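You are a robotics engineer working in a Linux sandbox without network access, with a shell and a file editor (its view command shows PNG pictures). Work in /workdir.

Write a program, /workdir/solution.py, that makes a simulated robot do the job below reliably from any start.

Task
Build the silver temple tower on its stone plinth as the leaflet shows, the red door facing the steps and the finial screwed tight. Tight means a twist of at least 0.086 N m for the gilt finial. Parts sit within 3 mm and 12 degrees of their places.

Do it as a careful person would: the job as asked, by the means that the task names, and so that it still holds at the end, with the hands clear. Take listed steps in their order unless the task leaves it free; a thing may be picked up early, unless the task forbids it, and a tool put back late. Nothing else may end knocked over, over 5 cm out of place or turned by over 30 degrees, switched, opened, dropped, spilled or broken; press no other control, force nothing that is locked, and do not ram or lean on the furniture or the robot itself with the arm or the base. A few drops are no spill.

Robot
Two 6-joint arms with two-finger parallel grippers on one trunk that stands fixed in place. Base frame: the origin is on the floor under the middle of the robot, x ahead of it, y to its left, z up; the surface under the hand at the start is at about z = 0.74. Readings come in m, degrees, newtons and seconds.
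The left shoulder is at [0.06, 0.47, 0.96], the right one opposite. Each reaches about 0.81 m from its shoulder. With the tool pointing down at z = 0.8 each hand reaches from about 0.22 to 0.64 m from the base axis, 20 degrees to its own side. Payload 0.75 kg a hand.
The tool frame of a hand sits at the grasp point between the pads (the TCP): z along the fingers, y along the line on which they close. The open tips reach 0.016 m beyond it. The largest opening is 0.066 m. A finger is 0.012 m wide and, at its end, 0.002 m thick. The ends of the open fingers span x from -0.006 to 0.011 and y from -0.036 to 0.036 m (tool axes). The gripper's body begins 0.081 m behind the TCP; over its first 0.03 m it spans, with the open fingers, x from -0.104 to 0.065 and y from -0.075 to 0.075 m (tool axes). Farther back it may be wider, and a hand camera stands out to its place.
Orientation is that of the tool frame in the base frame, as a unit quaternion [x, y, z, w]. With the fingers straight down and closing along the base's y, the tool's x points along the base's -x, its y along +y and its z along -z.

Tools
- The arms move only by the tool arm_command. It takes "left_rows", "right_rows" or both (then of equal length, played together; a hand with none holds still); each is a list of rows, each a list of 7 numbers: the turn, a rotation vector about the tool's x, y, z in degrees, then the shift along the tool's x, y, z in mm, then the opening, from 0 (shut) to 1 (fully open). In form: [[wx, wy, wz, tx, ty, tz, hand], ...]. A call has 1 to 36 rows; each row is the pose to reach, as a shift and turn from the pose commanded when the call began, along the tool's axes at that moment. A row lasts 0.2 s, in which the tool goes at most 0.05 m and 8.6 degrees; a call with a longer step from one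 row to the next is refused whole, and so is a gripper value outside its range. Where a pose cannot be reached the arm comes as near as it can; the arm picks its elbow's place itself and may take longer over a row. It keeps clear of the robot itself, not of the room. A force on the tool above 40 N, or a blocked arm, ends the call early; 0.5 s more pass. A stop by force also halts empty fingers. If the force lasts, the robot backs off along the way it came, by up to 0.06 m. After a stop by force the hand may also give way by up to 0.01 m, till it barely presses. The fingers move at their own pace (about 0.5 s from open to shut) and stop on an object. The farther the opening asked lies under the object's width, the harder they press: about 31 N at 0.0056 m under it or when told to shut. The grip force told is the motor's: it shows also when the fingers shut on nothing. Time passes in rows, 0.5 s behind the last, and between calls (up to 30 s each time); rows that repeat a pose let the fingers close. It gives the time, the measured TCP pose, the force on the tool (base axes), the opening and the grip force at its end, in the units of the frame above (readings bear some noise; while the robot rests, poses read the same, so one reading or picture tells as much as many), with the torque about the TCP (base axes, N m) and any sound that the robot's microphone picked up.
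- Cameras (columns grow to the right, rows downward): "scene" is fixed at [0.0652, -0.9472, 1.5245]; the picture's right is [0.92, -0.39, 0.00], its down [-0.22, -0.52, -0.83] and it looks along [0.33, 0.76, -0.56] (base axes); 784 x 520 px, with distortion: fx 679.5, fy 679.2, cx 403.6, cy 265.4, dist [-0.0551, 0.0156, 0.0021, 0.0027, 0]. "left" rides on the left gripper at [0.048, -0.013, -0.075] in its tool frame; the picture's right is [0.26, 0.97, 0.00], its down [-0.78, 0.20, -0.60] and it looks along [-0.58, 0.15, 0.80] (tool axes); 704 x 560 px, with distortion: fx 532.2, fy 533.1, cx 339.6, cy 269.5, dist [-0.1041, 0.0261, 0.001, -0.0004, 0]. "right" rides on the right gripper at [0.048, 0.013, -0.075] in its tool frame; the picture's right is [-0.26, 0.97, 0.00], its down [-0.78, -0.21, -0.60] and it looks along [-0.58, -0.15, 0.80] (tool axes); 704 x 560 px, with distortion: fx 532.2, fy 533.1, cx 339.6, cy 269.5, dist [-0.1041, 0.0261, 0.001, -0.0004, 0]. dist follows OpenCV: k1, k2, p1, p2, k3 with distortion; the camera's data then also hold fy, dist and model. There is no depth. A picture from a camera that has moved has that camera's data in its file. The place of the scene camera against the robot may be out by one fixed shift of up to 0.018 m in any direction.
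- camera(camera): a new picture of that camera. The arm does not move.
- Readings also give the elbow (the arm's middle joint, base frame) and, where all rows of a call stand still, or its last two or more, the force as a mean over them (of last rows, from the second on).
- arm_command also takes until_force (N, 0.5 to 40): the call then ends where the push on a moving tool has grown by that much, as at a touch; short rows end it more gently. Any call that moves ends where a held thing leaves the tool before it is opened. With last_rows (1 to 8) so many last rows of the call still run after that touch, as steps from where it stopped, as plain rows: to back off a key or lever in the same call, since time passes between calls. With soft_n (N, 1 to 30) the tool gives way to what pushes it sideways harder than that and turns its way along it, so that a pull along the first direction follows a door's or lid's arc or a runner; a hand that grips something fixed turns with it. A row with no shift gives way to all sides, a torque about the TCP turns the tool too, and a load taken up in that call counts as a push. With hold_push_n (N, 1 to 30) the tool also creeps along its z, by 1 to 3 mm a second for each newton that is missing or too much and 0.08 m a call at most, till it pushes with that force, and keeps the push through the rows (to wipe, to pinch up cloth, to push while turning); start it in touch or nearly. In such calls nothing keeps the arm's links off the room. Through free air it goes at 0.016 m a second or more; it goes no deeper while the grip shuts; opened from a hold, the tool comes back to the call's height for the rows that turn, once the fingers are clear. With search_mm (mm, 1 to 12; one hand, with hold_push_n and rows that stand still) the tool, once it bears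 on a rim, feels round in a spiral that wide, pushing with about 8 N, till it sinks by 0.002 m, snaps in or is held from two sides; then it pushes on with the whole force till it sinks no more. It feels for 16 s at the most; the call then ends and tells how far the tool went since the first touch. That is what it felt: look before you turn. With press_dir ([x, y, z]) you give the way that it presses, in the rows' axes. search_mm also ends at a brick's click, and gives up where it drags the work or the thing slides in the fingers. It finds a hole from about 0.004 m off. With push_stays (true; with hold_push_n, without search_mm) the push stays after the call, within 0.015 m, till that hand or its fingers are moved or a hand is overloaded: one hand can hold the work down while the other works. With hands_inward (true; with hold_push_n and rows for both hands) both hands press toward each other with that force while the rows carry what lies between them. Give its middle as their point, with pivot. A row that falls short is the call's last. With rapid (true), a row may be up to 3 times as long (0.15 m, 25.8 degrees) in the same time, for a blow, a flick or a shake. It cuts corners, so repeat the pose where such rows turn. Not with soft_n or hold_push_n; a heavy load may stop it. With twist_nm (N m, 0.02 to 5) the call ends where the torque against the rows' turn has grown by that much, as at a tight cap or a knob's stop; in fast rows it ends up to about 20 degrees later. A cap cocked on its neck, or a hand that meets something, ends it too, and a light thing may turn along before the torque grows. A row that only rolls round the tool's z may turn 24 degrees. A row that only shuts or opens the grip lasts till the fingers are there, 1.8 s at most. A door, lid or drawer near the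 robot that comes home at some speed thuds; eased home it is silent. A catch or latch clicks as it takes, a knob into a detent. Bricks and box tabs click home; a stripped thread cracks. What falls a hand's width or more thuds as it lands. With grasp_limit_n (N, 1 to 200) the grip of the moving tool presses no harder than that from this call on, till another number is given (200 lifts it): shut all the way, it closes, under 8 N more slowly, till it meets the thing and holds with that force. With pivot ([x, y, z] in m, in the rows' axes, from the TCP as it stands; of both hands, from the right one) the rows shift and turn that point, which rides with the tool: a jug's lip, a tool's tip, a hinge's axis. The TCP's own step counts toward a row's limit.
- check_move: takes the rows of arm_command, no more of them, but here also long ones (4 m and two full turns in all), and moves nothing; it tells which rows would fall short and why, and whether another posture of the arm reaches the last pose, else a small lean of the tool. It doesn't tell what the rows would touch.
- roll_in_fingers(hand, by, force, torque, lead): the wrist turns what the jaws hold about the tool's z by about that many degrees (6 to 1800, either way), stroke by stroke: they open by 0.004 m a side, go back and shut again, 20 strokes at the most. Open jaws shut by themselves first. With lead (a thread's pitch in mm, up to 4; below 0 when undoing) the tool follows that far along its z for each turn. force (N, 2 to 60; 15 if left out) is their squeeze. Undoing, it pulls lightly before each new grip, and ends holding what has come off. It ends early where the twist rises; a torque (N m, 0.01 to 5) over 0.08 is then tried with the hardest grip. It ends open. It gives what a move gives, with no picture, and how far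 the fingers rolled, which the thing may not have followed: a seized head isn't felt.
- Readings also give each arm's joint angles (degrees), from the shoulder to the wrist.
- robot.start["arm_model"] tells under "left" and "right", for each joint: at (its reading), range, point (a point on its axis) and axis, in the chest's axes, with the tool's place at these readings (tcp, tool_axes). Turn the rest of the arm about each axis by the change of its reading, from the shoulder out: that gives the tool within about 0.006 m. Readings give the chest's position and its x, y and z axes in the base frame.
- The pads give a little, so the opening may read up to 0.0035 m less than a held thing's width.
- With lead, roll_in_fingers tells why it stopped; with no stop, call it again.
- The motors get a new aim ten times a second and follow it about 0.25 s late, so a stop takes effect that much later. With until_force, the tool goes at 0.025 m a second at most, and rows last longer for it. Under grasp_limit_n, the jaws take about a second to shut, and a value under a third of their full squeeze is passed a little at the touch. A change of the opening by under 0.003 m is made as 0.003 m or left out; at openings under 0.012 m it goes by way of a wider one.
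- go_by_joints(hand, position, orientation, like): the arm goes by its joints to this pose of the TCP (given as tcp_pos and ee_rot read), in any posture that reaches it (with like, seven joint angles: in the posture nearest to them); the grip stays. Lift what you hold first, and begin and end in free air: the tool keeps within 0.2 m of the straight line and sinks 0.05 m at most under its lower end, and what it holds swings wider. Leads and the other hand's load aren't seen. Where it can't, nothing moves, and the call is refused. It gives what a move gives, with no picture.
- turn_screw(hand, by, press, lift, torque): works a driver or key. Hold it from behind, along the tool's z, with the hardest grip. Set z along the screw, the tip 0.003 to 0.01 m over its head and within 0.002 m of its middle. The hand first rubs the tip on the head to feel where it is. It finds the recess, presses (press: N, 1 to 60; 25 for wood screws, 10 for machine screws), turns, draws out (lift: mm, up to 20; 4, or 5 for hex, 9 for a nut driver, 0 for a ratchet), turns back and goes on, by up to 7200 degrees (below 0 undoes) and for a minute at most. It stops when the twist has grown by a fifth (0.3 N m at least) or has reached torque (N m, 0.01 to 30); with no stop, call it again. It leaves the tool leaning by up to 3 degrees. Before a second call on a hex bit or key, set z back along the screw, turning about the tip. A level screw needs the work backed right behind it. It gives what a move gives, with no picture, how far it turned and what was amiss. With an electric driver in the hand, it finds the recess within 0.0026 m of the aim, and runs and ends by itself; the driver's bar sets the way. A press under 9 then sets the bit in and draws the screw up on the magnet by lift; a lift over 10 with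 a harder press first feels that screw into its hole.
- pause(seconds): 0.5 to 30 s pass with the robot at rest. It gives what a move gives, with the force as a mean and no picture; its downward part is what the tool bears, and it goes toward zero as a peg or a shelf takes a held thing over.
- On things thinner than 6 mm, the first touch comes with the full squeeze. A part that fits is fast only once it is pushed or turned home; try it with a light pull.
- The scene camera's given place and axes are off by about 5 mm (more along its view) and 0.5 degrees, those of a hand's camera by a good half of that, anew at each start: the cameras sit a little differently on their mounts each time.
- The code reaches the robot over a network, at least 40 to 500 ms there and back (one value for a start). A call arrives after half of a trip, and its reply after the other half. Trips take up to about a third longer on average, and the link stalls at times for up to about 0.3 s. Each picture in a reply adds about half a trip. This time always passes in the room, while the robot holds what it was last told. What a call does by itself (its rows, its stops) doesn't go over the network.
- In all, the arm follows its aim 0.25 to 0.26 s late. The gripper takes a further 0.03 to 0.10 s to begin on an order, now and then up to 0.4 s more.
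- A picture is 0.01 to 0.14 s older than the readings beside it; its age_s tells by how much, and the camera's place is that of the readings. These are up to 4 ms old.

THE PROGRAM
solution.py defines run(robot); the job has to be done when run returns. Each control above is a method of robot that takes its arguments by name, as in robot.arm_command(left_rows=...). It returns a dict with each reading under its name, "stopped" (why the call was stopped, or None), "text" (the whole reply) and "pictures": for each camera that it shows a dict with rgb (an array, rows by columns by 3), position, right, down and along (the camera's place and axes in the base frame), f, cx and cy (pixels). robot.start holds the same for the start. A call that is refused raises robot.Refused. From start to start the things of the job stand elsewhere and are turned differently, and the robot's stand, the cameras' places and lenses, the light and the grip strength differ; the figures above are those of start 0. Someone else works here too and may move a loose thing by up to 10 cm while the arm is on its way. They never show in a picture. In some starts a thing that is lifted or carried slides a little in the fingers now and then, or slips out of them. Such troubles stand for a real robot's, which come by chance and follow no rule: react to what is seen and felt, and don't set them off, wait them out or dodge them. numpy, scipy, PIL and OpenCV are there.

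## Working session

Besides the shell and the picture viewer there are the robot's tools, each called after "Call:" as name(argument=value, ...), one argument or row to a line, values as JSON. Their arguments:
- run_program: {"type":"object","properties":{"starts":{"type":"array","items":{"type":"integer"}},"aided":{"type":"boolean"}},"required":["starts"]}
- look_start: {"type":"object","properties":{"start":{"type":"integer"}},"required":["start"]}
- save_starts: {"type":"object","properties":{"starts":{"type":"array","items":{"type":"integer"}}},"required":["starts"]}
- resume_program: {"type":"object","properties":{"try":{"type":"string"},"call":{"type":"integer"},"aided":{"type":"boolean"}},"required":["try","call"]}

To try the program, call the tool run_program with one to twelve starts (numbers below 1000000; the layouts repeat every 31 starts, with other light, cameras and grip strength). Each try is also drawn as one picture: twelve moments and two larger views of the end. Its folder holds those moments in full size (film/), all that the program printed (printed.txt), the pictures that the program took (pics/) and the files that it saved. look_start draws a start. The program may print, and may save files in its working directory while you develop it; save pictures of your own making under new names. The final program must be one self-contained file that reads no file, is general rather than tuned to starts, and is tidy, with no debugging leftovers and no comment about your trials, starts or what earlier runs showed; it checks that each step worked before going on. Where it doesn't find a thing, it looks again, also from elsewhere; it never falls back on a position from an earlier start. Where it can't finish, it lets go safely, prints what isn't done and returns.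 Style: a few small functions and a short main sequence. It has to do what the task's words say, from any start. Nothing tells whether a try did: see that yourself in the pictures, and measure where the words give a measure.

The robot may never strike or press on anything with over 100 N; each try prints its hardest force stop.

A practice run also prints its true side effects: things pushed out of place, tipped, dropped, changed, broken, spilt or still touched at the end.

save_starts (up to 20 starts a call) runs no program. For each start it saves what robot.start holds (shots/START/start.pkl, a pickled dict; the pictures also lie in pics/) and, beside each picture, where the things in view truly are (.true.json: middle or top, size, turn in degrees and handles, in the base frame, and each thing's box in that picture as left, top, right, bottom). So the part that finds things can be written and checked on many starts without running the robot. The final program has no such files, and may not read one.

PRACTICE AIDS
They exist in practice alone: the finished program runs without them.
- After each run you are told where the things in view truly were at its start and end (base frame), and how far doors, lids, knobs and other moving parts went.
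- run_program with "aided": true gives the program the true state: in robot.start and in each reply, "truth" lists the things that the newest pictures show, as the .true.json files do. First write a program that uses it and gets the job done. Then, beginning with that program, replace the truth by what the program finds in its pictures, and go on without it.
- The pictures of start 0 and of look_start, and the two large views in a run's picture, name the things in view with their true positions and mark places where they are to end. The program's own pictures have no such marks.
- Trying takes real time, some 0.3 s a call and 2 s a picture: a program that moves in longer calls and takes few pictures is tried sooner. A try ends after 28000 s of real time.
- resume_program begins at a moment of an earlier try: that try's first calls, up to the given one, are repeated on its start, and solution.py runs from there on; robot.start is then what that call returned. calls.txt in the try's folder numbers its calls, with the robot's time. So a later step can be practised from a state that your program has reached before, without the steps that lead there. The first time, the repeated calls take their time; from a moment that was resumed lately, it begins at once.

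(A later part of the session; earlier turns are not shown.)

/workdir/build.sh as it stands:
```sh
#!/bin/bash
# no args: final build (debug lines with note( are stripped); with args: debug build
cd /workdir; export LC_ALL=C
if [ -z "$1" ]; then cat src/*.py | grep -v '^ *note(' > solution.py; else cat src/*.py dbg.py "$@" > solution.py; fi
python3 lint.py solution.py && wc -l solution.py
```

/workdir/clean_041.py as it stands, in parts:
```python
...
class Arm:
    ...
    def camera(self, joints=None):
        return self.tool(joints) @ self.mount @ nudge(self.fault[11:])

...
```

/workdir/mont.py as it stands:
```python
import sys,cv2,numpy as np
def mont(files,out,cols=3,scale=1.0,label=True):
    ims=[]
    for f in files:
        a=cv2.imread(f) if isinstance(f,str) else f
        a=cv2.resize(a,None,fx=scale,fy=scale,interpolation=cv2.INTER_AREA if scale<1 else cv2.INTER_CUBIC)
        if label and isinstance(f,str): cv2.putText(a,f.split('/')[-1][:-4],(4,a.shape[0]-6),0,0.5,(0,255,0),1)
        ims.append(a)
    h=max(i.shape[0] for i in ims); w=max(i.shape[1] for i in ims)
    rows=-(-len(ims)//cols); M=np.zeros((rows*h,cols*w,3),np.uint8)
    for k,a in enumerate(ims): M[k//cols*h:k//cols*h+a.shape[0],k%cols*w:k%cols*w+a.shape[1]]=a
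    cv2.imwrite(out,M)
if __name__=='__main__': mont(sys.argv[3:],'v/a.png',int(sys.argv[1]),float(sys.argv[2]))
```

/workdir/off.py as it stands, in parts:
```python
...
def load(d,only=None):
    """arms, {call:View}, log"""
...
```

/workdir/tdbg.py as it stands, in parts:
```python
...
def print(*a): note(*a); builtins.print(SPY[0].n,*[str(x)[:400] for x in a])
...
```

View /workdir/v/a.png

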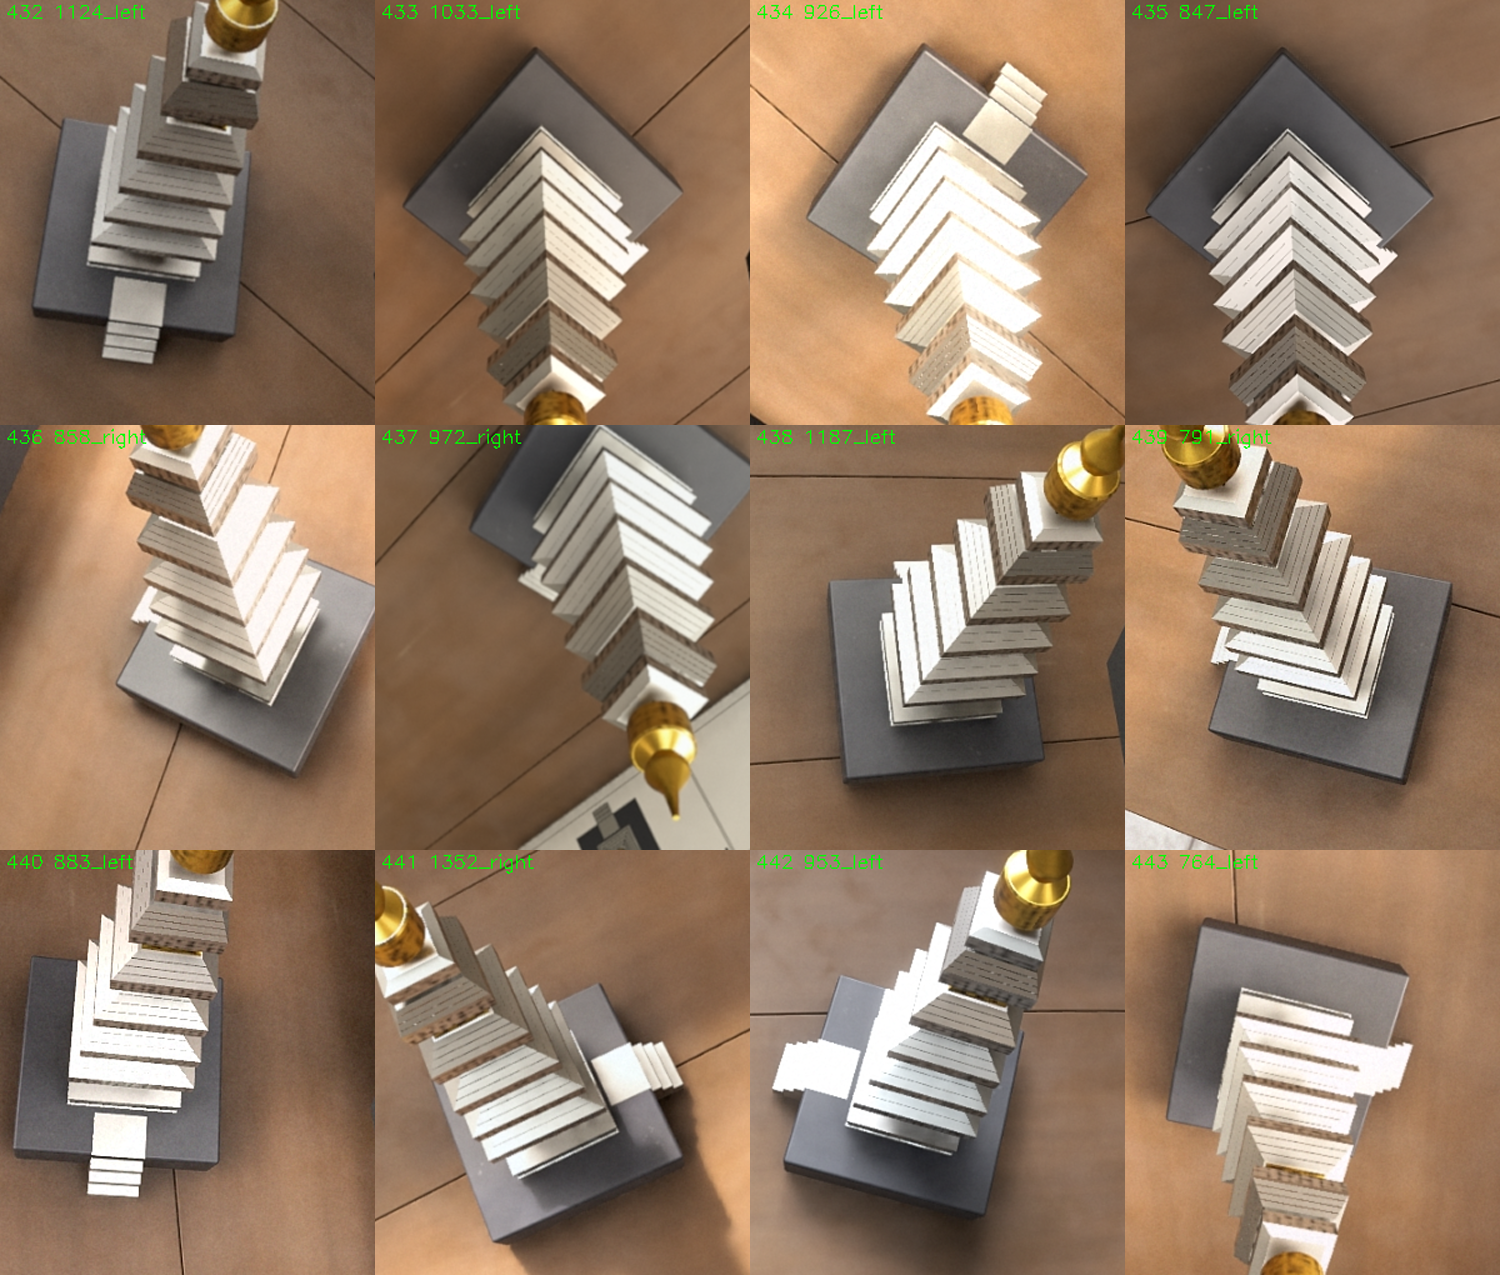

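```bash
cd /workdir; sed -n 1312,1366p solution.py; sed -n 1452,1556p solution.py
```

```text
# ---------------------------------------------------------------- screwing the finial tight

def wrist_over(arm, point, height, roll):
    """Joints that have the hand upright over the point, its wrist rolled by this much against the thread's sense."""
    joints = arm.joints_for(shift(*point[:2], TABLE + height) @ pointing(0, 0))
    return np.r_[joints[:5], -roll * SENSE[arm.side][5]]


def grip_finial(bench, arm):
    """Rolls the open hand back, sighting the finial from two sides on the way, and grips it low down."""
    pose, views = bench.plinth @ shift(z=bench.level() + 0.002), []
    arm.set_grip(AJAR)
    for roll in (0, STROKE / 2):
        arm.roll(wrist_over(arm, pose[:, 3], GRIP_HEIGHT, roll), 23)
        views.append(arm.look())
    pose, quality = FINIAL.fit(views, pose, [0.001, 0.001, 0.001, 0, 0, 0], 3)
    if quality < FAINT:
        raise Mishap("the finial is not on the stud")
    bench.plinth[:2, 3] = pose[:2, 3]
    for height in GRIP_HEIGHT + np.array([0, 0.0005, 0.001, 0.002]):
        arm.settle(arm.tool(wrist_over(arm, pose[:, 3], height, STROKE / 2)), 0.0006, 5)
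        if arm.tool()[2, 3] > TABLE + GRIP_HEIGHT - 0.0015:
            break
    arm.set_grip(0)
    check_grip(arm, FINIAL)


def stroke(bench, arm, friction):
    """Turns the finial on, in short steps once it bears on the crown block; tells whether it has got tight."""
    roll, twists = STROKE / 2, [0] * 8
    while roll > -STROKE / 2 and min(twists[-8:]) < BEARING:
        roll = max(roll - (40 if twists[-1] < BEARING and roll < STROKE / 2 else 12), -STROKE / 2)
        twists.append(arm.roll(wrist_over(arm, bench.plinth[:, 3], GRIP_HEIGHT - 0.003, roll), 10.5) - friction)
        check_grip(arm, FINIAL)
        if np.mean(twists[-2:]) > 1.45 * TIGHT or np.mean(twists[-6:]) > 1.2 * TIGHT:
            return True
    return False


def tighten(bench):
    """Measures the friction of the empty wrist, then screws the finial down stroke by stroke."""
    rod = bench.plinth[:, 3]
    arm = max(bench.arms, key=lambda arm: leeway(wrist_over(arm, rod, GRIP_HEIGHT, 0)))
    bench.travel(arm, wrist_over(arm, rod, GRIP_HEIGHT + 0.04, 0))
    arm.glide(arm.tool(wrist_over(arm, rod, GRIP_HEIGHT, 0)))
    friction = np.mean([arm.roll(wrist_over(arm, rod, GRIP_HEIGHT, -roll), 10.5) for roll in range(15, 100, 15)])
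    for _ in range(14):
        grip_finial(bench, arm)
        if stroke(bench, arm, friction):
            bench.tight = True
            return
    raise Mishap("the finial does not get tight")


# ---------------------------------------------------------------- bringing the plinth within reach
# ---------------------------------------------------------------- the job

def carry_out(bench, thing, move):
    pick(bench, thing, move)
    if norm((move.goal - bench.plinth)[:2, 3]) < 0.01:
        thread(bench, move.arm, move.goal)
    else:
        set_down(bench, move.arm, move.goal)
        if move.askew or (thing.pose[2, 2] < 0.7 and thing.shape is not FINIAL):
            bench.things[-1].sure = bench.surveyed = False


def next_part(bench):
    """Takes the part whose turn it is one move farther."""
    things = [thing for thing in bench.things if thing.shape is bench.todo[0]]
    if not things:
        raise Mishap(f"the {bench.todo[0].name} is not to be seen")
    thing = min(things, key=lambda thing: norm(thing.middle() - bench.plinth[:3, 3]))
    if not grasps(bench, Heights(bench, thing), thing):
        return drag_free(bench, thing)
    if thing.shape is SHRINE and thing.pose[2, 2] > 0.7 and not (thing.door_known or find_door(bench, thing)):
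        move = aside(bench, thing, lambda poses: shoulder_gap(bench, poses[..., 3]) < 0.45)
    else:
        move = toward_rod(bench, thing)
    carry_out(bench, thing, move)


def put_back(bench, arm):
    """Leaves a held part on the rod if it is threaded already, or else near where it was taken from."""
    x, y, z = (inv(bench.plinth) @ arm.tool() @ arm.held.pose)[:3, 3]
    if np.hypot(x, y) < 0.005 and z < ROD.height - 0.005:
        return arm.glide(shift(z=bench.level() + 0.001 - z) @ arm.tool(), 0.008)
    arm.glide(shift(z=ABOVE + 0.01 - z if np.hypot(x, y) < 0.08 else 0.02) @ arm.tool())
    heights, move = Heights(bench), Move(arm, inv(arm.held.pose), min(arm.opening + 0.016, WIDEST))
    spots = free_poses(heights, Thing(arm.held.shape, arm.origin))
    set_down(bench, arm, next(toward(heights, [move], spots), replace(move, goal=arm.origin)).goal)


def free_hands(bench):
    """After a mishap, gets the hands empty and up from the table; everything is then looked over again."""
    for arm in bench.arms:
        arm.anchor()
        if arm.held and arm.opening > 0.004:
            put_back(bench, arm)
        arm.held = None
        arm.set_grip(min(max(arm.opening + 0.014, AJAR), WIDEST))
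        tool = arm.tool(arm.goal)
        rise = bench.summit() + TABLE + 0.04 - tool[2, 3]
        if rise > 0:
            near = norm((tool - bench.plinth)[:2, 3]) < 0.04
            arm.glide(lifted(tool, arm.grip, rise if near else min(rise, HOVER)), 0.02)
        arm.set_grip(WIDEST)
    bench.todo = bench.todo or [FINIAL]
    bench.upset = bench.surveyed = False


def advance(bench):
    if bench.upset:
        free_hands(bench)
    elif not bench.surveyed:
        survey(bench)
    elif not bench.placed and bench.level() < 0.05:
        slide_plinth(bench)
    elif bench.todo:
        next_part(bench)
    else:
        tighten(bench)


def begin(bench):
    for arm in bench.arms:
        arm.glide(shift(z=max(1.09 - arm.tool()[2, 3], 0.001)) @ arm.tool(), 0.03)
    for arm in bench.arms:
        arm.anchor()
        arm.follow([REST])


def work(bench):
    """Advances the job step by step; after a mishap it starts afresh from what is then to be seen."""
    for _ in range(150):
        try:
            advance(bench)
        except (Mishap, bench.robot.Refused) as mishap:
            print(f"Trying again, as {mishap}.")
            bench.upset = True
            bench.mishaps.append(len(bench.todo))
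        if bench.tight or bench.retries() > 6:
            return


def withdraw(bench):
    try:
        free_hands(bench)
        bench.travel(bench.arms[0], REST)
    except (Mishap, bench.robot.Refused) as mishap:
        print(f"The arms are not back at rest, as {mishap}.")


def run(robot):
    bench = Bench(robot)
    begin(bench)
    work(bench)
    undone = [f"the {shape.name} is not on the tower" for shape in bench.todo] + ["the finial is not tight"]
    withdraw(bench)
    print("The tower is built and the finial is tight." if bench.tight else f"Not done: {', '.join(undone)}.")
```

```bash
cd /workdir && cat > doors.py <<'EOF'
import sys,glob,json,os,cv2,numpy as np
from mont import mont
END={432:(0.404,0.084,-57),433:(0.407,0.08,91),434:(0.406,0.068,99),435:(0.379,0.063,121),436:(0.347,0.051,-98),
437:(0.436,-0.106,11),438:(0.407,-0.083,79),439:(0.366,0.067,-176),440:(0.35,0.043,172),441:(0.425,-0.104,-4),442:(0.366,-0.057,152),443:(0.345,0.175,75)}
ims=[]
for s,(x,y,yaw) in END.items():
    d=f'runs/041_start{s}'
    a=np.radians(yaw); n=np.array([np.sin(a),-np.cos(a),0])
    P=np.array([x,y,0.795])+0.017*n
    rows=[]
    fs=sorted(glob.glob(d+'/pics/*.png'),key=lambda f:int(os.path.basename(f).split('_')[0]))
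    for f in fs:
        if not os.path.exists(f[:-4]+'.json'): continue
        j=json.load(open(f[:-4]+'.json'))
        C=np.array(j['position']); v=P-C
        z=v@np.array(j['along'])
        if z<0.03: continue
        u=j['cx']+j['f']*(v@np.array(j['right']))/z; w=j['cy']+j['f']*(v@np.array(j['down']))/z
        im=None
        if not(30<u<670 and 30<w<530): continue
        facing=-(v@n)/np.linalg.norm(v)
        if facing<0.05: continue
        im=cv2.imread(f); r=int(j['f']*0.035/z)
        c=im[max(int(w)-r,0):int(w)+r,max(int(u)-r,0):int(u)+r].astype(int)
        red=((c[...,2]>1.9*c[...,1])&(c[...,2]>1.9*c[...,0])&(c[...,2]>50)&(abs(c[...,1]-c[...,0])<0.15*c[...,2])).sum()
        rows.append((red,f,u,w,z,facing,j['f']))
    rows.sort(key=lambda r:-r[0])
    print(s,[(r[0],os.path.basename(r[1])[:-4],round(r[5],2)) for r in rows[:6]])
    if rows:
        red,f,u,w,z,facing,F=rows[0]
        im=cv2.imread(f); r=int(F*0.085/z)
        im=cv2.copyMakeBorder(im,r,r,r,r,0)
        c=cv2.resize(im[int(w):int(w)+2*r,int(u):int(u)+2*r],(360,360))
        cv2.putText(c,f'{s} '+os.path.basename(f)[:-4],(4,14),0,0.5,(0,255,0),1); ims.append(c)
mont(ims,'v/a.png',4,1.0)
EOF
python3 doors.py; ls runs/041_start432/film
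```

```text
432 [(np.int64(24), '280_left', np.float64(0.21)), (np.int64(0), '000_left', np.float64(0.31)), (np.int64(0), '012_left', np.float64(0.42)), (np.int64(0), '017_left', np.float64(0.21)), (np.int64(0), '030_left', np.float64(0.11)), (np.int64(0), '038_right', np.float64(0.36))]
433 [(np.int64(0), '010_left', np.float64(0.08)), (np.int64(0), '028_left', np.float64(0.11)), (np.int64(0), '088_left', np.float64(0.26)), (np.int64(0), '133_left', np.float64(0.08)), (np.int64(0), '148_left', np.float64(0.09)), (np.int64(0), '151_left', np.float64(0.11))]
434 [(np.int64(0), '016_left', np.float64(0.1)), (np.int64(0), '029_left', np.float64(0.15)), (np.int64(0), '220_left', np.float64(0.09)), (np.int64(0), '252_left', np.float64(0.07)), (np.int64(0), '300_left', np.float64(0.08)), (np.int64(0), '318_right', np.float64(0.15))]
435 [(np.int64(0), '010_left', np.float64(0.3)), (np.int64(0), '016_left', np.float64(0.37)), (np.int64(0), '021_left', np.float64(0.14)), (np.int64(0), '029_left', np.float64(0.29)), (np.int64(0), '310_left', np.float64(0.3)), (np.int64(0), '314_left', np.float64(0.37))]
436 [(np.int64(0), '000_scene', np.float64(0.23)), (np.int64(0), '012_left', np.float64(0.16)), (np.int64(0), '017_left', np.float64(0.31)), (np.int64(0), '038_right', np.float64(0.18)), (np.int64(0), '194_left', np.float64(0.48)), (np.int64(0), '647_left', np.float64(0.16))]
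437 [(np.int64(0), '000_right', np.float64(0.2)), (np.int64(0), '036_right', np.float64(0.24)), (np.int64(0), '041_right', np.float64(0.55)), (np.int64(0), '046_right', np.float64(0.22)), (np.int64(0), '048_right', np.float64(0.13)), (np.int64(0), '051_right', np.float64(0.56))]
438 [(np.int64(0), '035_right', np.float64(0.13)), (np.int64(0), '040_right', np.float64(0.11)), (np.int64(0), '050_right', np.float64(0.19)), (np.int64(0), '053_right', np.float64(0.15)), (np.int64(0), '061_right', np.float64(0.3)), (np.int64(0), '082_right', np.float64(0.17))]
439 [(np.int64(0), '010_left', np.float64(0.3)), (np.int64(0), '016_left', np.float64(0.61)), (np.int64(0), '019_left', np.float64(0.25)), (np.int64(0), '021_left', np.float64(0.36)), (np.int64(0), '024_left', np.float64(0.28)), (np.int64(0), '084_left', np.float64(0.3))]
440 [(np.int64(54), '634_left', np.float64(0.66)), (np.int64(0), '000_scene', np.float64(0.09)), (np.int64(0), '010_left', np.float64(0.39)), (np.int64(0), '015_left', np.float64(0.66)), (np.int64(0), '017_left', np.float64(0.24)), (np.int64(0), '020_left', np.float64(0.41))]
441 [(np.int64(42), '401_right', np.float64(0.58)), (np.int64(34), '412_right', np.float64(0.57)), (np.int64(11), '1282_right', np.float64(0.56)), (np.int64(9), '771_right', np.float64(0.57)), (np.int64(8), '1272_right', np.float64(0.58)), (np.int64(7), '705_right', np.float64(0.58))]
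442 [(np.int64(78), '227_left', np.float64(0.32)), (np.int64(41), '826_left', np.float64(0.52)), (np.int64(0), '020_left', np.float64(0.52)), (np.int64(0), '023_left', np.float64(0.41)), (np.int64(0), '030_left', np.float64(0.22)), (np.int64(0), '074_right', np.float64(0.07))]
443 [(np.int64(0), '010_left', np.float64(0.19)), (np.int64(0), '025_left', np.float64(0.09)), (np.int64(0), '028_left', np.float64(0.29)), (np.int64(0), '046_right', np.float64(0.2)), (np.int64(0), '056_right', np.float64(0.07)), (np.int64(0), '077_left', np.float64(0.05))]
00_0s.png
01_58s.png
02_131s.png
03_214s.png
04_334s.png
05_515s.png
06_734s.png
07_1006s.png
08_1238s.png
09_1525s.png
10_1782s.png
11_2123s.png
```

View /workdir/runs/041_start432/film.png

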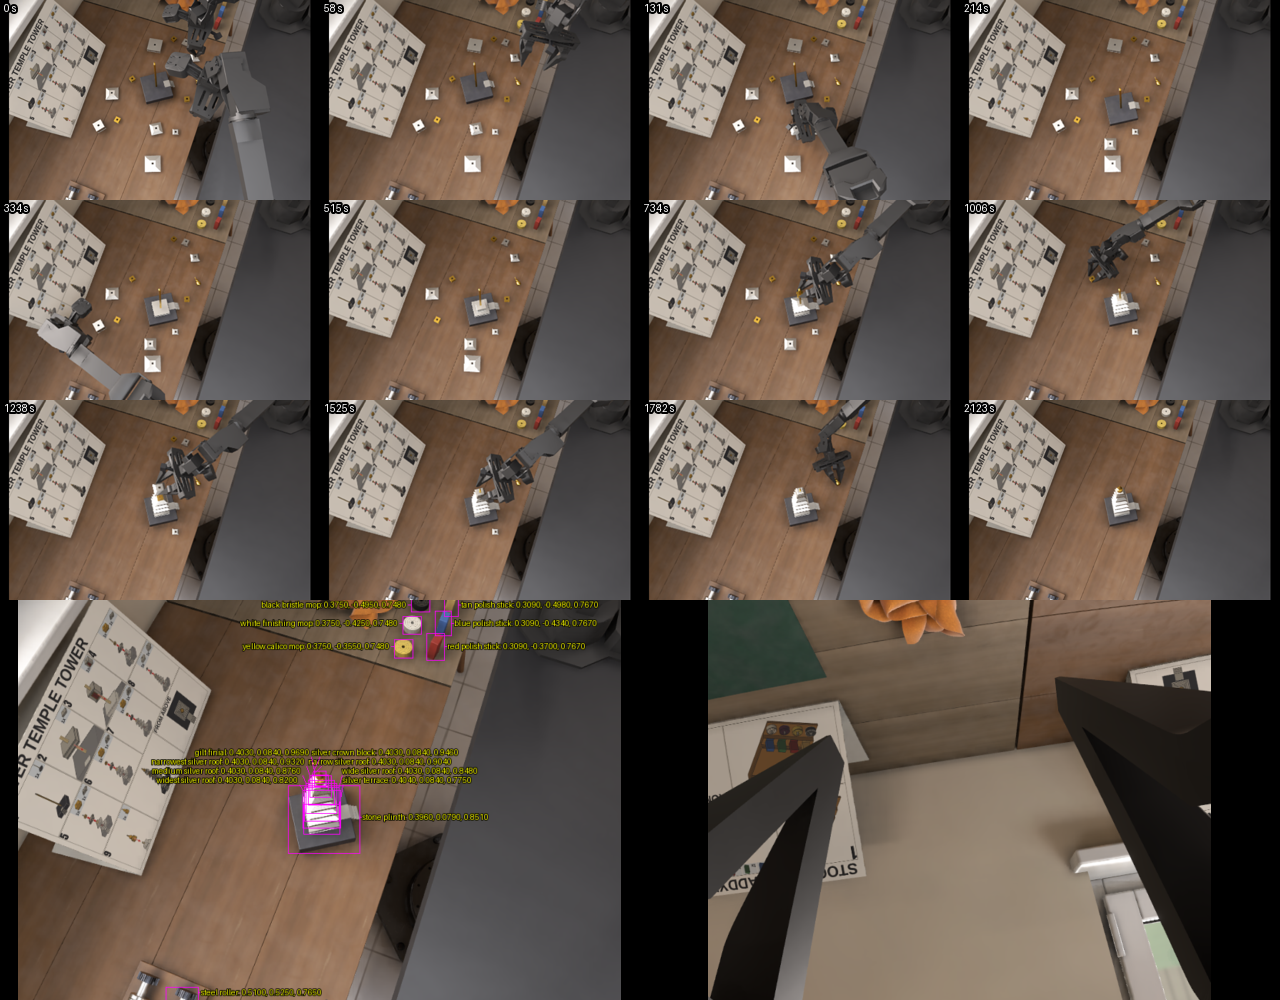

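```bash
cd /workdir && grep -n "def find_door" -A32 solution.py; grep -n "def door\|RED" solution.py; python3 -c "
import cv2;print(cv2.imread('runs/041_start432/film.png').shape, cv2.imread('runs/041_start432/film/11_2123s.png').shape)"
```

```text
947:def find_door(bench, shrine):
948-    """Looks at the shrine room's faces in turn and, once sure, turns its pose so that the door is toward -y."""
949-    faces, plain = shrine.pose @ spin(2, np.arange(0, 360, 90)), []
950-    for k in np.argsort(faces[:, 0, 1])[::-1]:
951-        eyes = carry(faces[k], [[x, y, z] for y, z in ((-0.11, 0.17), (-0.08, 0.17), (-0.13, 0.25))
952-                                for x in (0, 0.06, -0.06)])
953-        view = look_at(bench, shrine.middle(), eyes)
954-        with suppress(Mishap):
955-            face = refit(SHRINE, view, faces[k])
956-            if redness(view, face) > 0.25:
957-                shrine.pose, shrine.door_known = face, True
958-                return True
959-            plain.append(k)
960-    if len(plain) == 3:
961-        shrine.pose, shrine.door_known = np.delete(faces, plain, 0)[0], True
962-    return shrine.door_known
963-
964-
965-def refit(shape, view, pose):
966-    """The exact pose of a thing that should be near this one, standing or lying."""
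967-    if view is None:
968-        raise Mishap(f"the {shape.name} cannot be looked at")
969-    turn = 0 if shape.round and pose[2, 2] > 0.7 else 3 if shape.round else 2
970-    found, quality = shape.fit([view], pose, [0.002, 0.002, 0, 0, 0, turn], 3)
971-    if quality < (FAINT if shape is SLAB else CRISP):
972-        raise Mishap(f"the {shape.name} is not where it should be")
973-    return found
974-
975-
976-# ---------------------------------------------------------------- planning how to carry things
977-
978-@dataclass
979-class Move:
43:GILT, GREY, RED = np.float32([[0, 1, -1], [-1, 0, 1], [1, -2, 1]])
943:    return np.subtract(*(np.median(sample(view.tones, view.project(carry(pose, points))) @ RED)
(1000, 1280, 3) (400, 640, 3)
```

```bash
cd /workdir && sed -n 1217,1311p solution.py; cat > eps.py <<'EOF'
import glob,json,os,numpy as np
END={432:(0.404,0.084,-57),433:(0.407,0.08,91),434:(0.406,0.068,99),435:(0.379,0.063,121),436:(0.347,0.051,-98),
439:(0.366,0.067,-176),440:(0.35,0.043,172),443:(0.345,0.175,75)}
for s,(x,y,yaw) in END.items():
    d=f'runs/041_start{s}'
    fs=sorted(glob.glob(d+'/pics/*.png'),key=lambda f:int(os.path.basename(f).split('_')[0]))
    out=[]
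    for f in fs:
        k=int(os.path.basename(f).split('_')[0])
        if k>520 or 'scene' in f: continue
        j=json.load(open(f[:-4]+'.json'))
        C=np.array(j['position']); v=np.array([x,y,0.962])-C
        if np.linalg.norm(v)<0.135 and v@np.array(j['along'])/np.linalg.norm(v)>0.9: out.append(k)
    print(s,out)
EOF
python3 eps.py
```

```text
# ---------------------------------------------------------------- threading parts onto the rod

def tool_over(arm, goal, height, x=0.0, y=0.0):
    """Tool pose that has the held part over its goal, with its foot at this height over the table."""
    return shift(x, y, TABLE + height - goal[2, 3]) @ goal @ inv(arm.held.pose)


def foot_height(arm):
    return (arm.tool() @ arm.held.pose)[2, 3] - TABLE


def sight_rod(bench, arm, goal):
    """Finds the rod's tip from two sides with the part in hand, and gives the goal as it then lies."""
    view = check_hold(arm)
    room = cv2.erode(view.open, np.ones((31, 31)), borderValue=0)
    tip = carry(bench.plinth, [UP * STUD.height, UP * 0.2])
    offsets = (spin(2, np.arange(0, 360, 20))[:, None, :2, 0] * np.c_[0.025:0.1:0.01]).reshape(-1, 2)
    tools = tool_over(arm, goal, ABOVE, *offsets.T)
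    joints = arm.joints_for(tools)
    shown = sample(room, view.project(carry(arm.tool(view.joints) @ inv(tools), tip))).min(1) > 0.9
    costs = norm(offsets, axis=1) + 0.006 * np.clip(7 - leeway(joints), 0, 7)
    pairs = list(itertools.combinations(np.flatnonzero(shown & Heights(bench).clear(arm, joints, arm.opening)), 2))
    if not pairs:
        raise Mishap("the rod cannot be seen past the part")
    first, second = offsets[list(min(pairs, key=lambda pair: (
        costs[list(pair)].sum() / norm(offsets[pair[0]] - offsets[pair[1]]) ** 0.6)))]
    bench.travel(arm, arm.joints_for(tool_over(arm, goal, ABOVE)))
    views = []
    for offset in (first, second):
        arm.glide(tool_over(arm, goal, ABOVE, *offset), 0.02)
        views.append(check_hold(arm))
    end = STUD.on(CAP, 0.205) if arm.held.shape is FINIAL else STUD.on(ROD, bench.level())
    pose, quality = end.fit(views, bench.plinth, [0.001, 0.001, 0, 0, 0, 0], 5)
    if quality < FAINT:
        raise Mishap("the rod is not where it should be")
    goal, bench.plinth = pose @ inv(bench.plinth) @ goal, pose
    return goal


def dab(arm, goal, ledge, radii):
    """Dabs at growing distances round the goal until the part sinks past the ledge; gives the goal that did it."""
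    offsets = [(0, 0)] + [spin(2, turn + 30 * k)[:2, 0] * radius
                          for k, radius in enumerate(radii) for turn in (0, 180, 60, 240, 120, 300)]
    for offset in offsets:
        trial = shift(*offset) @ goal
        arm.glide(tool_over(arm, trial, ledge + 0.004))
        arm.settle(tool_over(arm, trial, ledge + 0.004), tries=10)
        for depth in (0.008, 0.012):
            arm.dip(foot_height(arm) - ledge + depth)
            if foot_height(arm) < ledge - 0.005:
                return trial
        arm.glide(tool_over(arm, trial, ledge + 0.004))
    raise Mishap(f"the {arm.held.shape.name} does not go onto the rod")


def lower(arm, goal, level):
    """Slides the threaded part down the rod, with one more push wherever it lags."""
    for height in np.linspace(0.2, level - 0.001, int((0.21 - level) / 0.035) + 2)[1:]:
        arm.glide(tool_over(arm, goal, height), 0.008)
        if foot_height(arm) > height + 0.003:
            arm.glide(tool_over(arm, goal, height - 0.005))
        if foot_height(arm) > height + 0.008:
            raise Mishap(f"the {arm.held.shape.name} sticks on the rod")


def thread(bench, arm, goal):
    """Leads the held part over the stud and the rod's shoulder, and down onto the tower."""
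    goal = sight_rod(bench, arm, goal)
    arm.glide(tool_over(arm, goal, ABOVE - 0.005), 0.02)
    arm.settle(tool_over(arm, goal, ABOVE - 0.005), 0.001)
    check_hold(arm)
    before, aim = arm.held.pose, shift(*arm.bias) @ goal
    goal = dab(arm, aim, STUD.height, (0.0014, 0.0024, 0.003))
    arm.bias += 0.6 * (goal - aim)[:2, 3]
    check_hold(arm)
    if norm(between(before, arm.held.pose) / [0.003, 0.003, 0.006, 6, 6, 6]) > 1:
        raise Mishap(f"the {arm.held.shape.name} has been pushed back in the fingers")
    arm.held.pose = before
    if arm.held.shape is not FINIAL:
        lower(arm, dab(arm, goal, ROD.height, (0.0008, 0.0016)), bench.level())
    let_go(arm, ABOVE + 0.015 - bench.level())
    if not sits(bench, [inspect(bench)]):
        raise Mishap(f"the {bench.todo[0].name} is not to be seen on the tower")
    bench.todo = bench.todo[1:]


def inspect(bench):
    """Looks at the tower from above and aside, takes the plinth's pose anew, and gives the view."""
    eyes = carry(bench.plinth @ spin(2, np.arange(15, 360, 30)), [[0.12, 0, 0.37], [0.17, 0, 0.34]])
    eyes = eyes[np.argsort([min(norm(arm.tool()[:3, 3] - eye) for arm in bench.arms) for eye in eyes[:, 0]])]
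    view = look_at(bench, bench.plinth[:3, 3] + UP * bench.level() * 0.6, np.vstack([eyes[:, 0], eyes[:, 1]]))
    bench.plinth = refit(SLAB, view, bench.plinth)
    return view


432 [133, 147, 227, 334, 343, 356, 396, 406, 419, 459, 466, 478, 512, 514, 518]
433 [274, 288, 340, 347, 393, 397, 438, 440, 442, 454, 489, 495, 507]
434 [97, 103, 109, 154, 159, 174, 220, 225, 239, 263, 266, 270, 276, 321, 335, 426, 430, 439, 476, 480, 494, 519]
435 [96, 101, 107, 162, 167, 172, 210, 217, 224, 265, 269, 273, 370, 375, 388, 445, 447, 451, 464, 501, 507, 514]
436 [62, 96, 102, 162, 235, 239, 252, 286, 288, 294, 323, 325, 339, 369, 375, 387, 421, 423, 429, 454, 456, 459, 465, 492, 494, 497, 512]
439 [104, 111, 121, 268, 270, 272, 286, 315, 317, 326, 357, 359, 362, 365, 395, 401, 408, 438, 440, 443, 448, 481, 490, 493]
440 [126, 130, 179, 225, 227, 232, 245, 287, 293, 306, 340, 342, 346, 350, 401, 405, 417, 449, 451, 453, 456, 489, 492, 498]
443 [75, 79, 83, 123, 125, 128, 137, 170, 172, 186, 215, 218, 222, 275, 277, 291, 330, 332, 338, 350, 390, 393, 396, 426, 428, 431, 435, 482, 484, 493]
```

```bash
cd /workdir && cat > eps.py <<'EOF'
import glob,json,os,cv2,numpy as np
from mont import mont
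END={432:(0.404,0.084,-57),433:(0.407,0.08,91),434:(0.406,0.068,99),435:(0.379,0.063,121),436:(0.347,0.051,-98),
439:(0.366,0.067,-176),440:(0.35,0.043,172),443:(0.345,0.175,75)}
ims=[]
for s,(x,y,yaw) in END.items():
    d=f'runs/041_start{s}'
    fs=sorted(glob.glob(d+'/pics/*.png'),key=lambda f:int(os.path.basename(f).split('_')[0]))
    out=[]; near=-99
    for f in fs:
        k=int(os.path.basename(f).split('_')[0])
        if k>560 or 'scene' in f: continue
        j=json.load(open(f[:-4]+'.json'))
        C=np.array(j['position']); v=np.array([x,y,0.962])-C
        if np.linalg.norm(v)<0.135 and v@np.array(j['along'])/np.linalg.norm(v)>0.9: near=k; continue
        w=np.array([x,y,0.77])-C
        if 8<k-near<45 and 1.05<C[2]<1.14 and w@np.array(j['along'])/np.linalg.norm(w)>0.97 and np.linalg.norm(w[:2])<0.2:
            near=-99; z=w@np.array(j['along'])
            u=int(j['cx']+j['f']*(w@np.array(j['right']))/z); r=int(j['cy']+j['f']*(w@np.array(j['down']))/z)
            im=cv2.copyMakeBorder(cv2.imread(f),110,110,110,110,0)[r:r+220,u:u+220].copy()
            cv2.putText(im,f'{s} {k}',(4,16),0,0.6,(0,255,0),2); out.append(im)
    ims+=(out+[np.zeros((220,220,3),np.uint8)]*3)[:3]
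mont(ims,'v/a.png',6,1.0)
EOF
python3 eps.py
```

```text
(no output)
```

View /workdir/v/a.png

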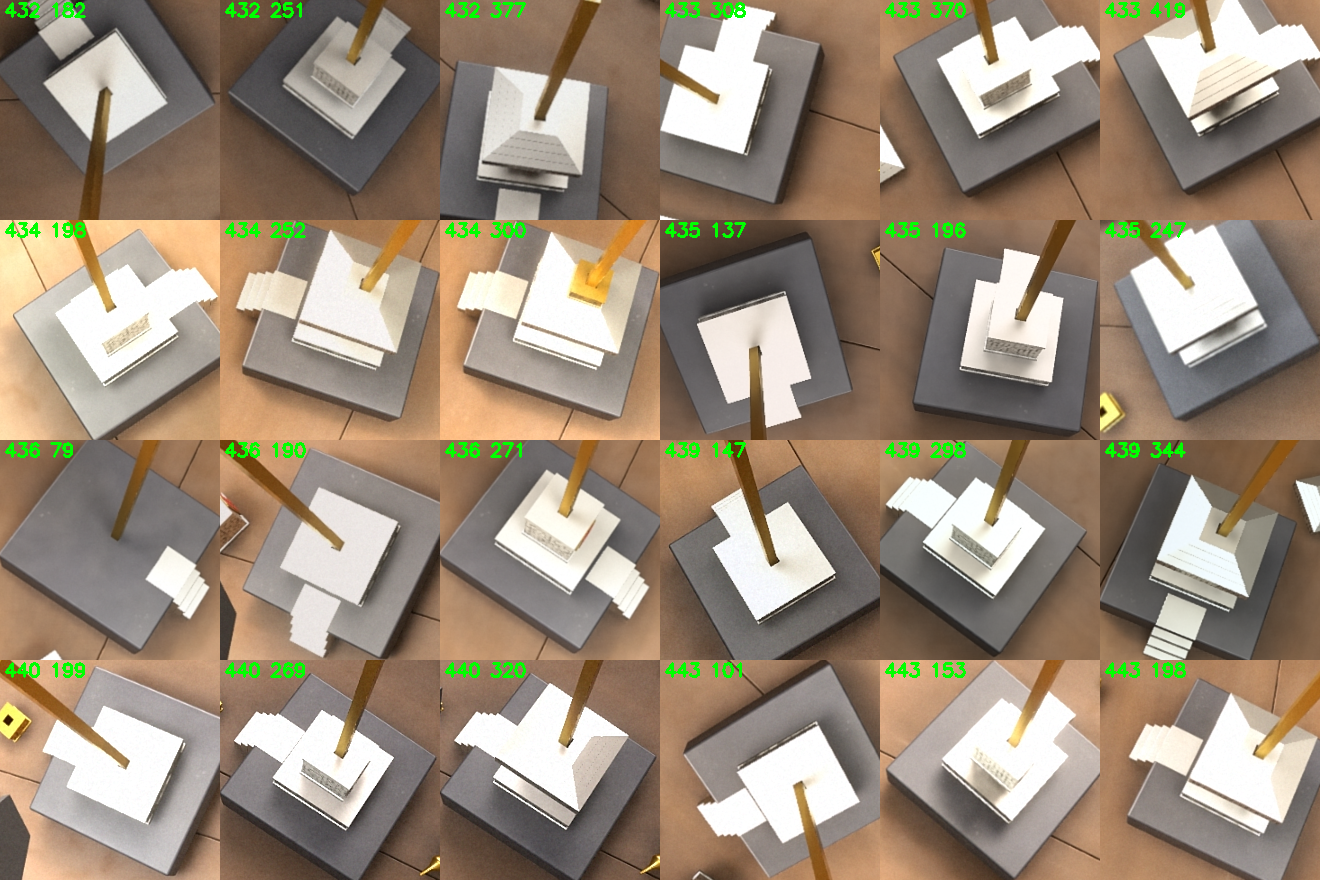

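```bash
cd /workdir && cmp solution.py clean_041.py && cat > solution.py <<'EOF'
def run(robot):
    for name in ("scene", "left", "right"):
        for thing in robot.camera(camera=name).get("truth", []):
            if "shrine" in str(thing) or "plinth" in str(thing):
                print(name, str(thing)[:170])
EOF
```

```text
(no output)
```

Call:
resume_program(
  try="041_start443",
  call=153,
  aided=true,
)

```text
start 443: the program ran to its end; ended at 330 s after 3 calls; force stops 0; side effects: tw roof is still touched; picture: runs/042_start443/film.png
truly, at the start (base frame, m): stone plinth middle [0.352, 0.172, 0.851], turned 75.0 degrees; silver terrace middle [0.439, 0.043, 0.747], turned -99.0 degrees; silver shrine room middle [0.467, 0.198, 0.755], turned 5.0 degrees; widest silver roof middle [0.291, 0.3, 0.748], turned 28.0 degrees; gilt spacer middle [0.463, 0.123, 0.745], turned 157.0 degrees; wide silver roof middle [0.204, -0.114, 0.748], turned -4.0 degrees; gilt spacer middle [0.52, 0.03, 0.745], turned -87.0 degrees; medium silver roof middle [0.219, 0.084, 0.748], turned -6.0 degrees; gilt spacer middle [0.492, -0.089, 0.745], turned -125.0 degrees; narrow silver roof middle [0.257, -0.223, 0.748], turned -70.0 degrees; gilt spacer middle [0.296, 0.001, 0.745], turned 93.0 degrees; narrowest silver roof middle [0.371, -0.001, 0.748], turned 160.0 degrees; silver crown block middle [0.33, -0.083, 0.745], turned 104.0 degrees; gilt finial middle [0.217, 0.019, 0.749], turned 107.0 degrees; yellow calico mop middle [0.275, -0.355, 0.748], turned -90.0 degrees; small brass gear middle [0.307, 0.495, 0.752], turned -90.0 degrees
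truly, at the end (base frame, m): stone plinth middle [0.354, 0.172, 0.851], turned 75.0 degrees; silver terrace middle [0.346, 0.174, 0.775], turned -15.0 degrees; silver shrine room middle [0.345, 0.174, 0.797], turned 77.0 degrees; widest silver roof middle [0.345, 0.176, 0.971], turned 76.0 degrees; gilt spacer middle [0.463, 0.123, 0.745], turned 157.0 degrees; wide silver roof middle [0.204, -0.114, 0.748], turned -4.0 degrees; gilt spacer middle [0.52, 0.03, 0.745], turned -87.0 degrees; medium silver roof middle [0.219, 0.084, 0.748], turned -6.0 degrees; gilt spacer middle [0.492, -0.089, 0.745], turned -125.0 degrees; narrow silver roof middle [0.257, -0.223, 0.748], turned -70.0 degrees; gilt spacer middle [0.296, 0.001, 0.745], turned 93.0 degrees; narrowest silver roof middle [0.371, -0.001, 0.748], turned 160.0 degrees; silver crown block middle [0.33, -0.083, 0.745], turned 104.0 degrees; gilt finial middle [0.217, 0.019, 0.749], turned 107.0 degrees; blue polish stick middle [0.209, -0.434, 0.767], turned -93.0 degrees; tan polish stick middle [0.209, -0.498, 0.767], turned -86.0 degrees
scene {'name': 'stone plinth', 'centre': [0.354, 0.172, 0.851], 'size': [0.11, 0.128, 0.222], 'yaw': 75.0, 'tilt': 0, 'foot_top_z': [0.74, 0.962]}
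scene {'name': 'silver shrine room', 'centre': [0.345, 0.174, 0.797], 'size': [0.034, 0.034, 0.03], 'yaw': 77.0, 'tilt': 0, 'foot_top_z': [0.782, 0.812]}
left {'name': 'stone plinth', 'centre': [0.354, 0.172, 0.851], 'size': [0.11, 0.128, 0.222], 'yaw': 75.0, 'tilt': 0, 'foot_top_z': [0.74, 0.962]}
left {'name': 'silver shrine room', 'centre': [0.345, 0.174, 0.797], 'size': [0.034, 0.034, 0.03], 'yaw': 77.0, 'tilt': 0, 'foot_top_z': [0.782, 0.812]}
right {'name': 'stone plinth', 'centre': [0.354, 0.172, 0.851], 'size': [0.11, 0.128, 0.222], 'yaw': 75.0, 'tilt': 0, 'foot_top_z': [0.74, 0.962]}
right {'name': 'silver shrine room', 'centre': [0.345, 0.174, 0.797], 'size': [0.034, 0.034, 0.03], 'yaw': 77.0, 'tilt': 0, 'foot_top_z': [0.782, 0.812]}
```

```bash
cd /workdir && python3 - <<'EOF'
import glob,os
P={432:251,433:370,434:198,435:196,436:271,439:298,440:269,443:153}
for s,p in P.items():
    d=f'runs/041_start{s}'
    calls=[l.split() for l in open(d+'/calls.txt') if l.split() and l.split()[0].isdigit()]
    ks=sorted({int(os.path.basename(f).split('_')[0]) for f in glob.glob(d+'/pics/*.png')})
    cams=[int(c[0]) for c in calls if c[-1]=='camera']
    print(s,len(calls),len(ks),len(cams),ks[-1],ks[:12],cams[:12], 'rank',ks.index(p))
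EOF
head -30 runs/041_start443/calls.txt; cat res.sh
```

```text
432 1227 169 168 1266 [0, 10, 12, 15, 17, 20, 22, 25, 27, 30, 35, 38] [8, 10, 12, 14, 16, 18, 20, 22, 24, 28, 30, 32] rank 38
433 1138 168 167 1182 [0, 10, 12, 15, 17, 20, 23, 25, 28, 30, 36, 38] [8, 10, 12, 14, 16, 18, 20, 22, 24, 28, 30, 32] rank 74
434 1032 185 184 1075 [0, 10, 13, 16, 18, 21, 24, 26, 29, 31, 37, 39] [8, 10, 12, 14, 16, 18, 20, 22, 24, 28, 30, 32] rank 35
435 940 169 168 983 [0, 10, 13, 16, 19, 21, 24, 26, 29, 31, 37, 39] [8, 10, 12, 14, 16, 18, 20, 22, 24, 28, 30, 32] rank 38
436 953 152 151 993 [0, 10, 12, 15, 17, 20, 22, 25, 27, 30, 35, 38] [8, 10, 12, 14, 16, 18, 20, 22, 24, 28, 30, 32] rank 39
439 893 154 153 941 [0, 10, 13, 16, 19, 21, 24, 26, 29, 31, 37, 39] [8, 10, 12, 14, 16, 18, 20, 22, 24, 28, 30, 32] rank 59
440 994 151 150 1027 [0, 10, 12, 15, 17, 20, 22, 25, 27, 30, 35, 38] [8, 10, 12, 14, 16, 18, 20, 22, 24, 28, 30, 32] rank 38
443 850 151 150 888 [0, 10, 13, 15, 18, 20, 23, 25, 28, 30, 36, 38] [8, 10, 12, 14, 16, 18, 20, 22, 24, 28, 30, 32] rank 34
1 2.3 s arm_command
2 4.6 s arm_command
3 5.6 s go_by_joints
4 8.5 s arm_command
5 9.5 s go_by_joints
6 13.2 s arm_command
7 18.0 s arm_command
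8 18.2 s camera
9 21.3 s arm_command
10 21.5 s camera
11 25.8 s arm_command
12 26.1 s camera
13 30.7 s arm_command
14 31.0 s camera
15 33.4 s arm_command
16 33.7 s camera
17 38.6 s arm_command
18 38.8 s camera
19 41.5 s arm_command
20 41.7 s camera
21 44.8 s arm_command
22 45.0 s camera
23 47.7 s arm_command
24 47.9 s camera
25 52.8 s arm_command
26 55.6 s arm_command
27 60.3 s arm_command
28 60.6 s camera
29 63.6 s arm_command
30 63.9 s camera
#!/bin/bash
# res.sh RUN CALL [file defining resumed(B,extra)] : debug build that goes on from a checkpoint
cd /workdir; python3 -c "
import pickle,base64;S=pickle.load(open('runs/$1/states.pkl','rb'));k=max(c for c in S if c<=$2);print('call',k);open('v/resume.py','w').write('RESUME=%r\ndef resumed(B,extra): work(B)\n'%base64.b64encode(pickle.dumps(S[k])))"
./build.sh tdbg.py v/resume.py $3
```

```bash
cd /workdir && python3 - <<'EOF'
import glob,os
P={432:251,433:370,434:198,435:196,436:271,439:298,440:269}
for s,p in P.items():
    d=f'runs/041_start{s}'
    calls=[l.split() for l in open(d+'/calls.txt') if l.split() and l.split()[0].isdigit()]
    ks=sorted({int(os.path.basename(f).split('_')[0]) for f in glob.glob(d+'/pics/*.png')})
    cams=[int(c[0]) for c in calls if c[-1]=='camera']
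    print(s,cams[ks.index(p)-1])
EOF
```

```text
432 217
433 326
434 167
435 164
436 236
439 258
440 233
```

Call:
resume_program(
  try="041_start432",
  call=217,
)

```text
start 432: the program ran to its end; ended at 424 s after 3 calls; force stops 0; side effects: none; picture: runs/043_start432/film.png
truly, at the start (base frame, m): stone plinth middle [0.445, -0.002, 0.851], turned -55.0 degrees; silver terrace middle [0.53, -0.181, 0.747], turned 99.0 degrees; silver shrine room middle [0.599, 0.228, 0.755], turned 142.0 degrees; widest silver roof middle [0.359, 0.286, 0.748], turned -158.0 degrees; gilt spacer middle [0.547, 0.179, 0.745], turned 84.0 degrees; wide silver roof middle [0.611, 0.087, 0.748], turned -156.0 degrees; gilt spacer middle [0.322, 0.005, 0.745], turned 113.0 degrees; medium silver roof middle [0.394, 0.16, 0.748], turned -57.0 degrees; gilt spacer middle [0.465, -0.241, 0.745], turned -23.0 degrees; narrow silver roof middle [0.35, -0.183, 0.748], turned 116.0 degrees; gilt spacer middle [0.56, -0.001, 0.745], turned 146.0 degrees; narrowest silver roof middle [0.41, -0.241, 0.748], turned -96.0 degrees; silver crown block middle [0.32, 0.145, 0.745], turned -160.0 degrees; gilt finial middle [0.308, -0.083, 0.749], turned -44.0 degrees; red polish stick middle [0.309, -0.37, 0.767], turned -100.0 degrees; yellow calico mop middle [0.375, -0.355, 0.748], turned -90.0 degrees
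truly, at the end (base frame, m): stone plinth middle [0.396, 0.079, 0.851], turned -57.0 degrees; silver terrace middle [0.404, 0.084, 0.775], turned 33.0 degrees; silver shrine room middle [0.403, 0.084, 0.797], turned -56.0 degrees; widest silver roof middle [0.359, 0.286, 0.748], turned -158.0 degrees; gilt spacer middle [0.547, 0.179, 0.745], turned 84.0 degrees; wide silver roof middle [0.611, 0.087, 0.748], turned -156.0 degrees; gilt spacer middle [0.322, 0.005, 0.745], turned 113.0 degrees; medium silver roof middle [0.393, 0.222, 0.748], turned 111.0 degrees; gilt spacer middle [0.465, -0.241, 0.745], turned -23.0 degrees; narrow silver roof middle [0.35, -0.183, 0.748], turned 116.0 degrees; gilt spacer middle [0.56, -0.001, 0.745], turned 146.0 degrees; narrowest silver roof middle [0.41, -0.241, 0.748], turned -96.0 degrees; silver crown block middle [0.32, 0.145, 0.745], turned -160.0 degrees; gilt finial middle [0.308, -0.083, 0.749], turned -44.0 degrees; blue polish stick middle [0.309, -0.434, 0.767], turned -93.0 degrees; tan polish stick middle [0.309, -0.498, 0.767], turned -86.0 degrees
```

Call:
resume_program(
  try="041_start433",
  call=326,
)

```text
start 433: the program ran to its end; ended at 734 s after 3 calls; force stops 0; side effects: none; picture: runs/044_start433/film.png
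truly, at the start (base frame, m): stone plinth middle [0.502, 0.068, 0.851], turned 92.0 degrees; silver terrace middle [0.585, -0.042, 0.747], turned 104.0 degrees; silver shrine room middle [0.493, -0.09, 0.755], turned -11.0 degrees; widest silver roof middle [0.29, 0.084, 0.748], turned 97.0 degrees; gilt spacer middle [0.597, 0.071, 0.745], turned -31.0 degrees; wide silver roof middle [0.386, -0.186, 0.748], turned 127.0 degrees; gilt spacer middle [0.393, 0.303, 0.745], turned -122.0 degrees; medium silver roof middle [0.455, 0.215, 0.748], turned 2.0 degrees; gilt spacer middle [0.636, -0.149, 0.745], turned -115.0 degrees; narrow silver roof middle [0.369, 0.049, 0.748], turned -106.0 degrees; gilt spacer middle [0.652, 0.246, 0.745], turned 118.0 degrees; narrowest silver roof middle [0.324, 0.268, 0.748], turned 136.0 degrees; silver crown block middle [0.419, -0.123, 0.745], turned 5.0 degrees; gilt finial middle [0.41, -0.047, 0.749], turned 134.0 degrees; small brass gear middle [0.407, 0.545, 0.752], turned -90.0 degrees; steel roller middle [0.51, 0.575, 0.765], turned -2.0 degrees
truly, at the end (base frame, m): stone plinth middle [0.415, 0.08, 0.851], turned 93.0 degrees; silver terrace middle [0.406, 0.079, 0.775], turned -177.0 degrees; silver shrine room middle [0.405, 0.079, 0.797], turned 92.0 degrees; widest silver roof middle [0.29, 0.084, 0.748], turned 97.0 degrees; gilt spacer middle [0.597, 0.071, 0.745], turned -31.0 degrees; wide silver roof middle [0.386, -0.186, 0.748], turned 127.0 degrees; gilt spacer middle [0.393, 0.303, 0.745], turned -122.0 degrees; medium silver roof middle [0.455, 0.215, 0.748], turned 2.0 degrees; gilt spacer middle [0.636, -0.149, 0.745], turned -115.0 degrees; narrow silver roof middle [0.305, -0.017, 0.748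], turned 38.0 degrees; gilt spacer middle [0.652, 0.246, 0.745], turned 118.0 degrees; narrowest silver roof middle [0.324, 0.268, 0.748], turned 136.0 degrees; silver crown block middle [0.419, -0.123, 0.745], turned 5.0 degrees; gilt finial middle [0.41, -0.047, 0.749], turned 134.0 degrees; yellow calico mop middle [0.375, -0.305, 0.748], turned -90.0 degrees; red polish stick middle [0.309, -0.32, 0.767], turned -100.0 degrees
```

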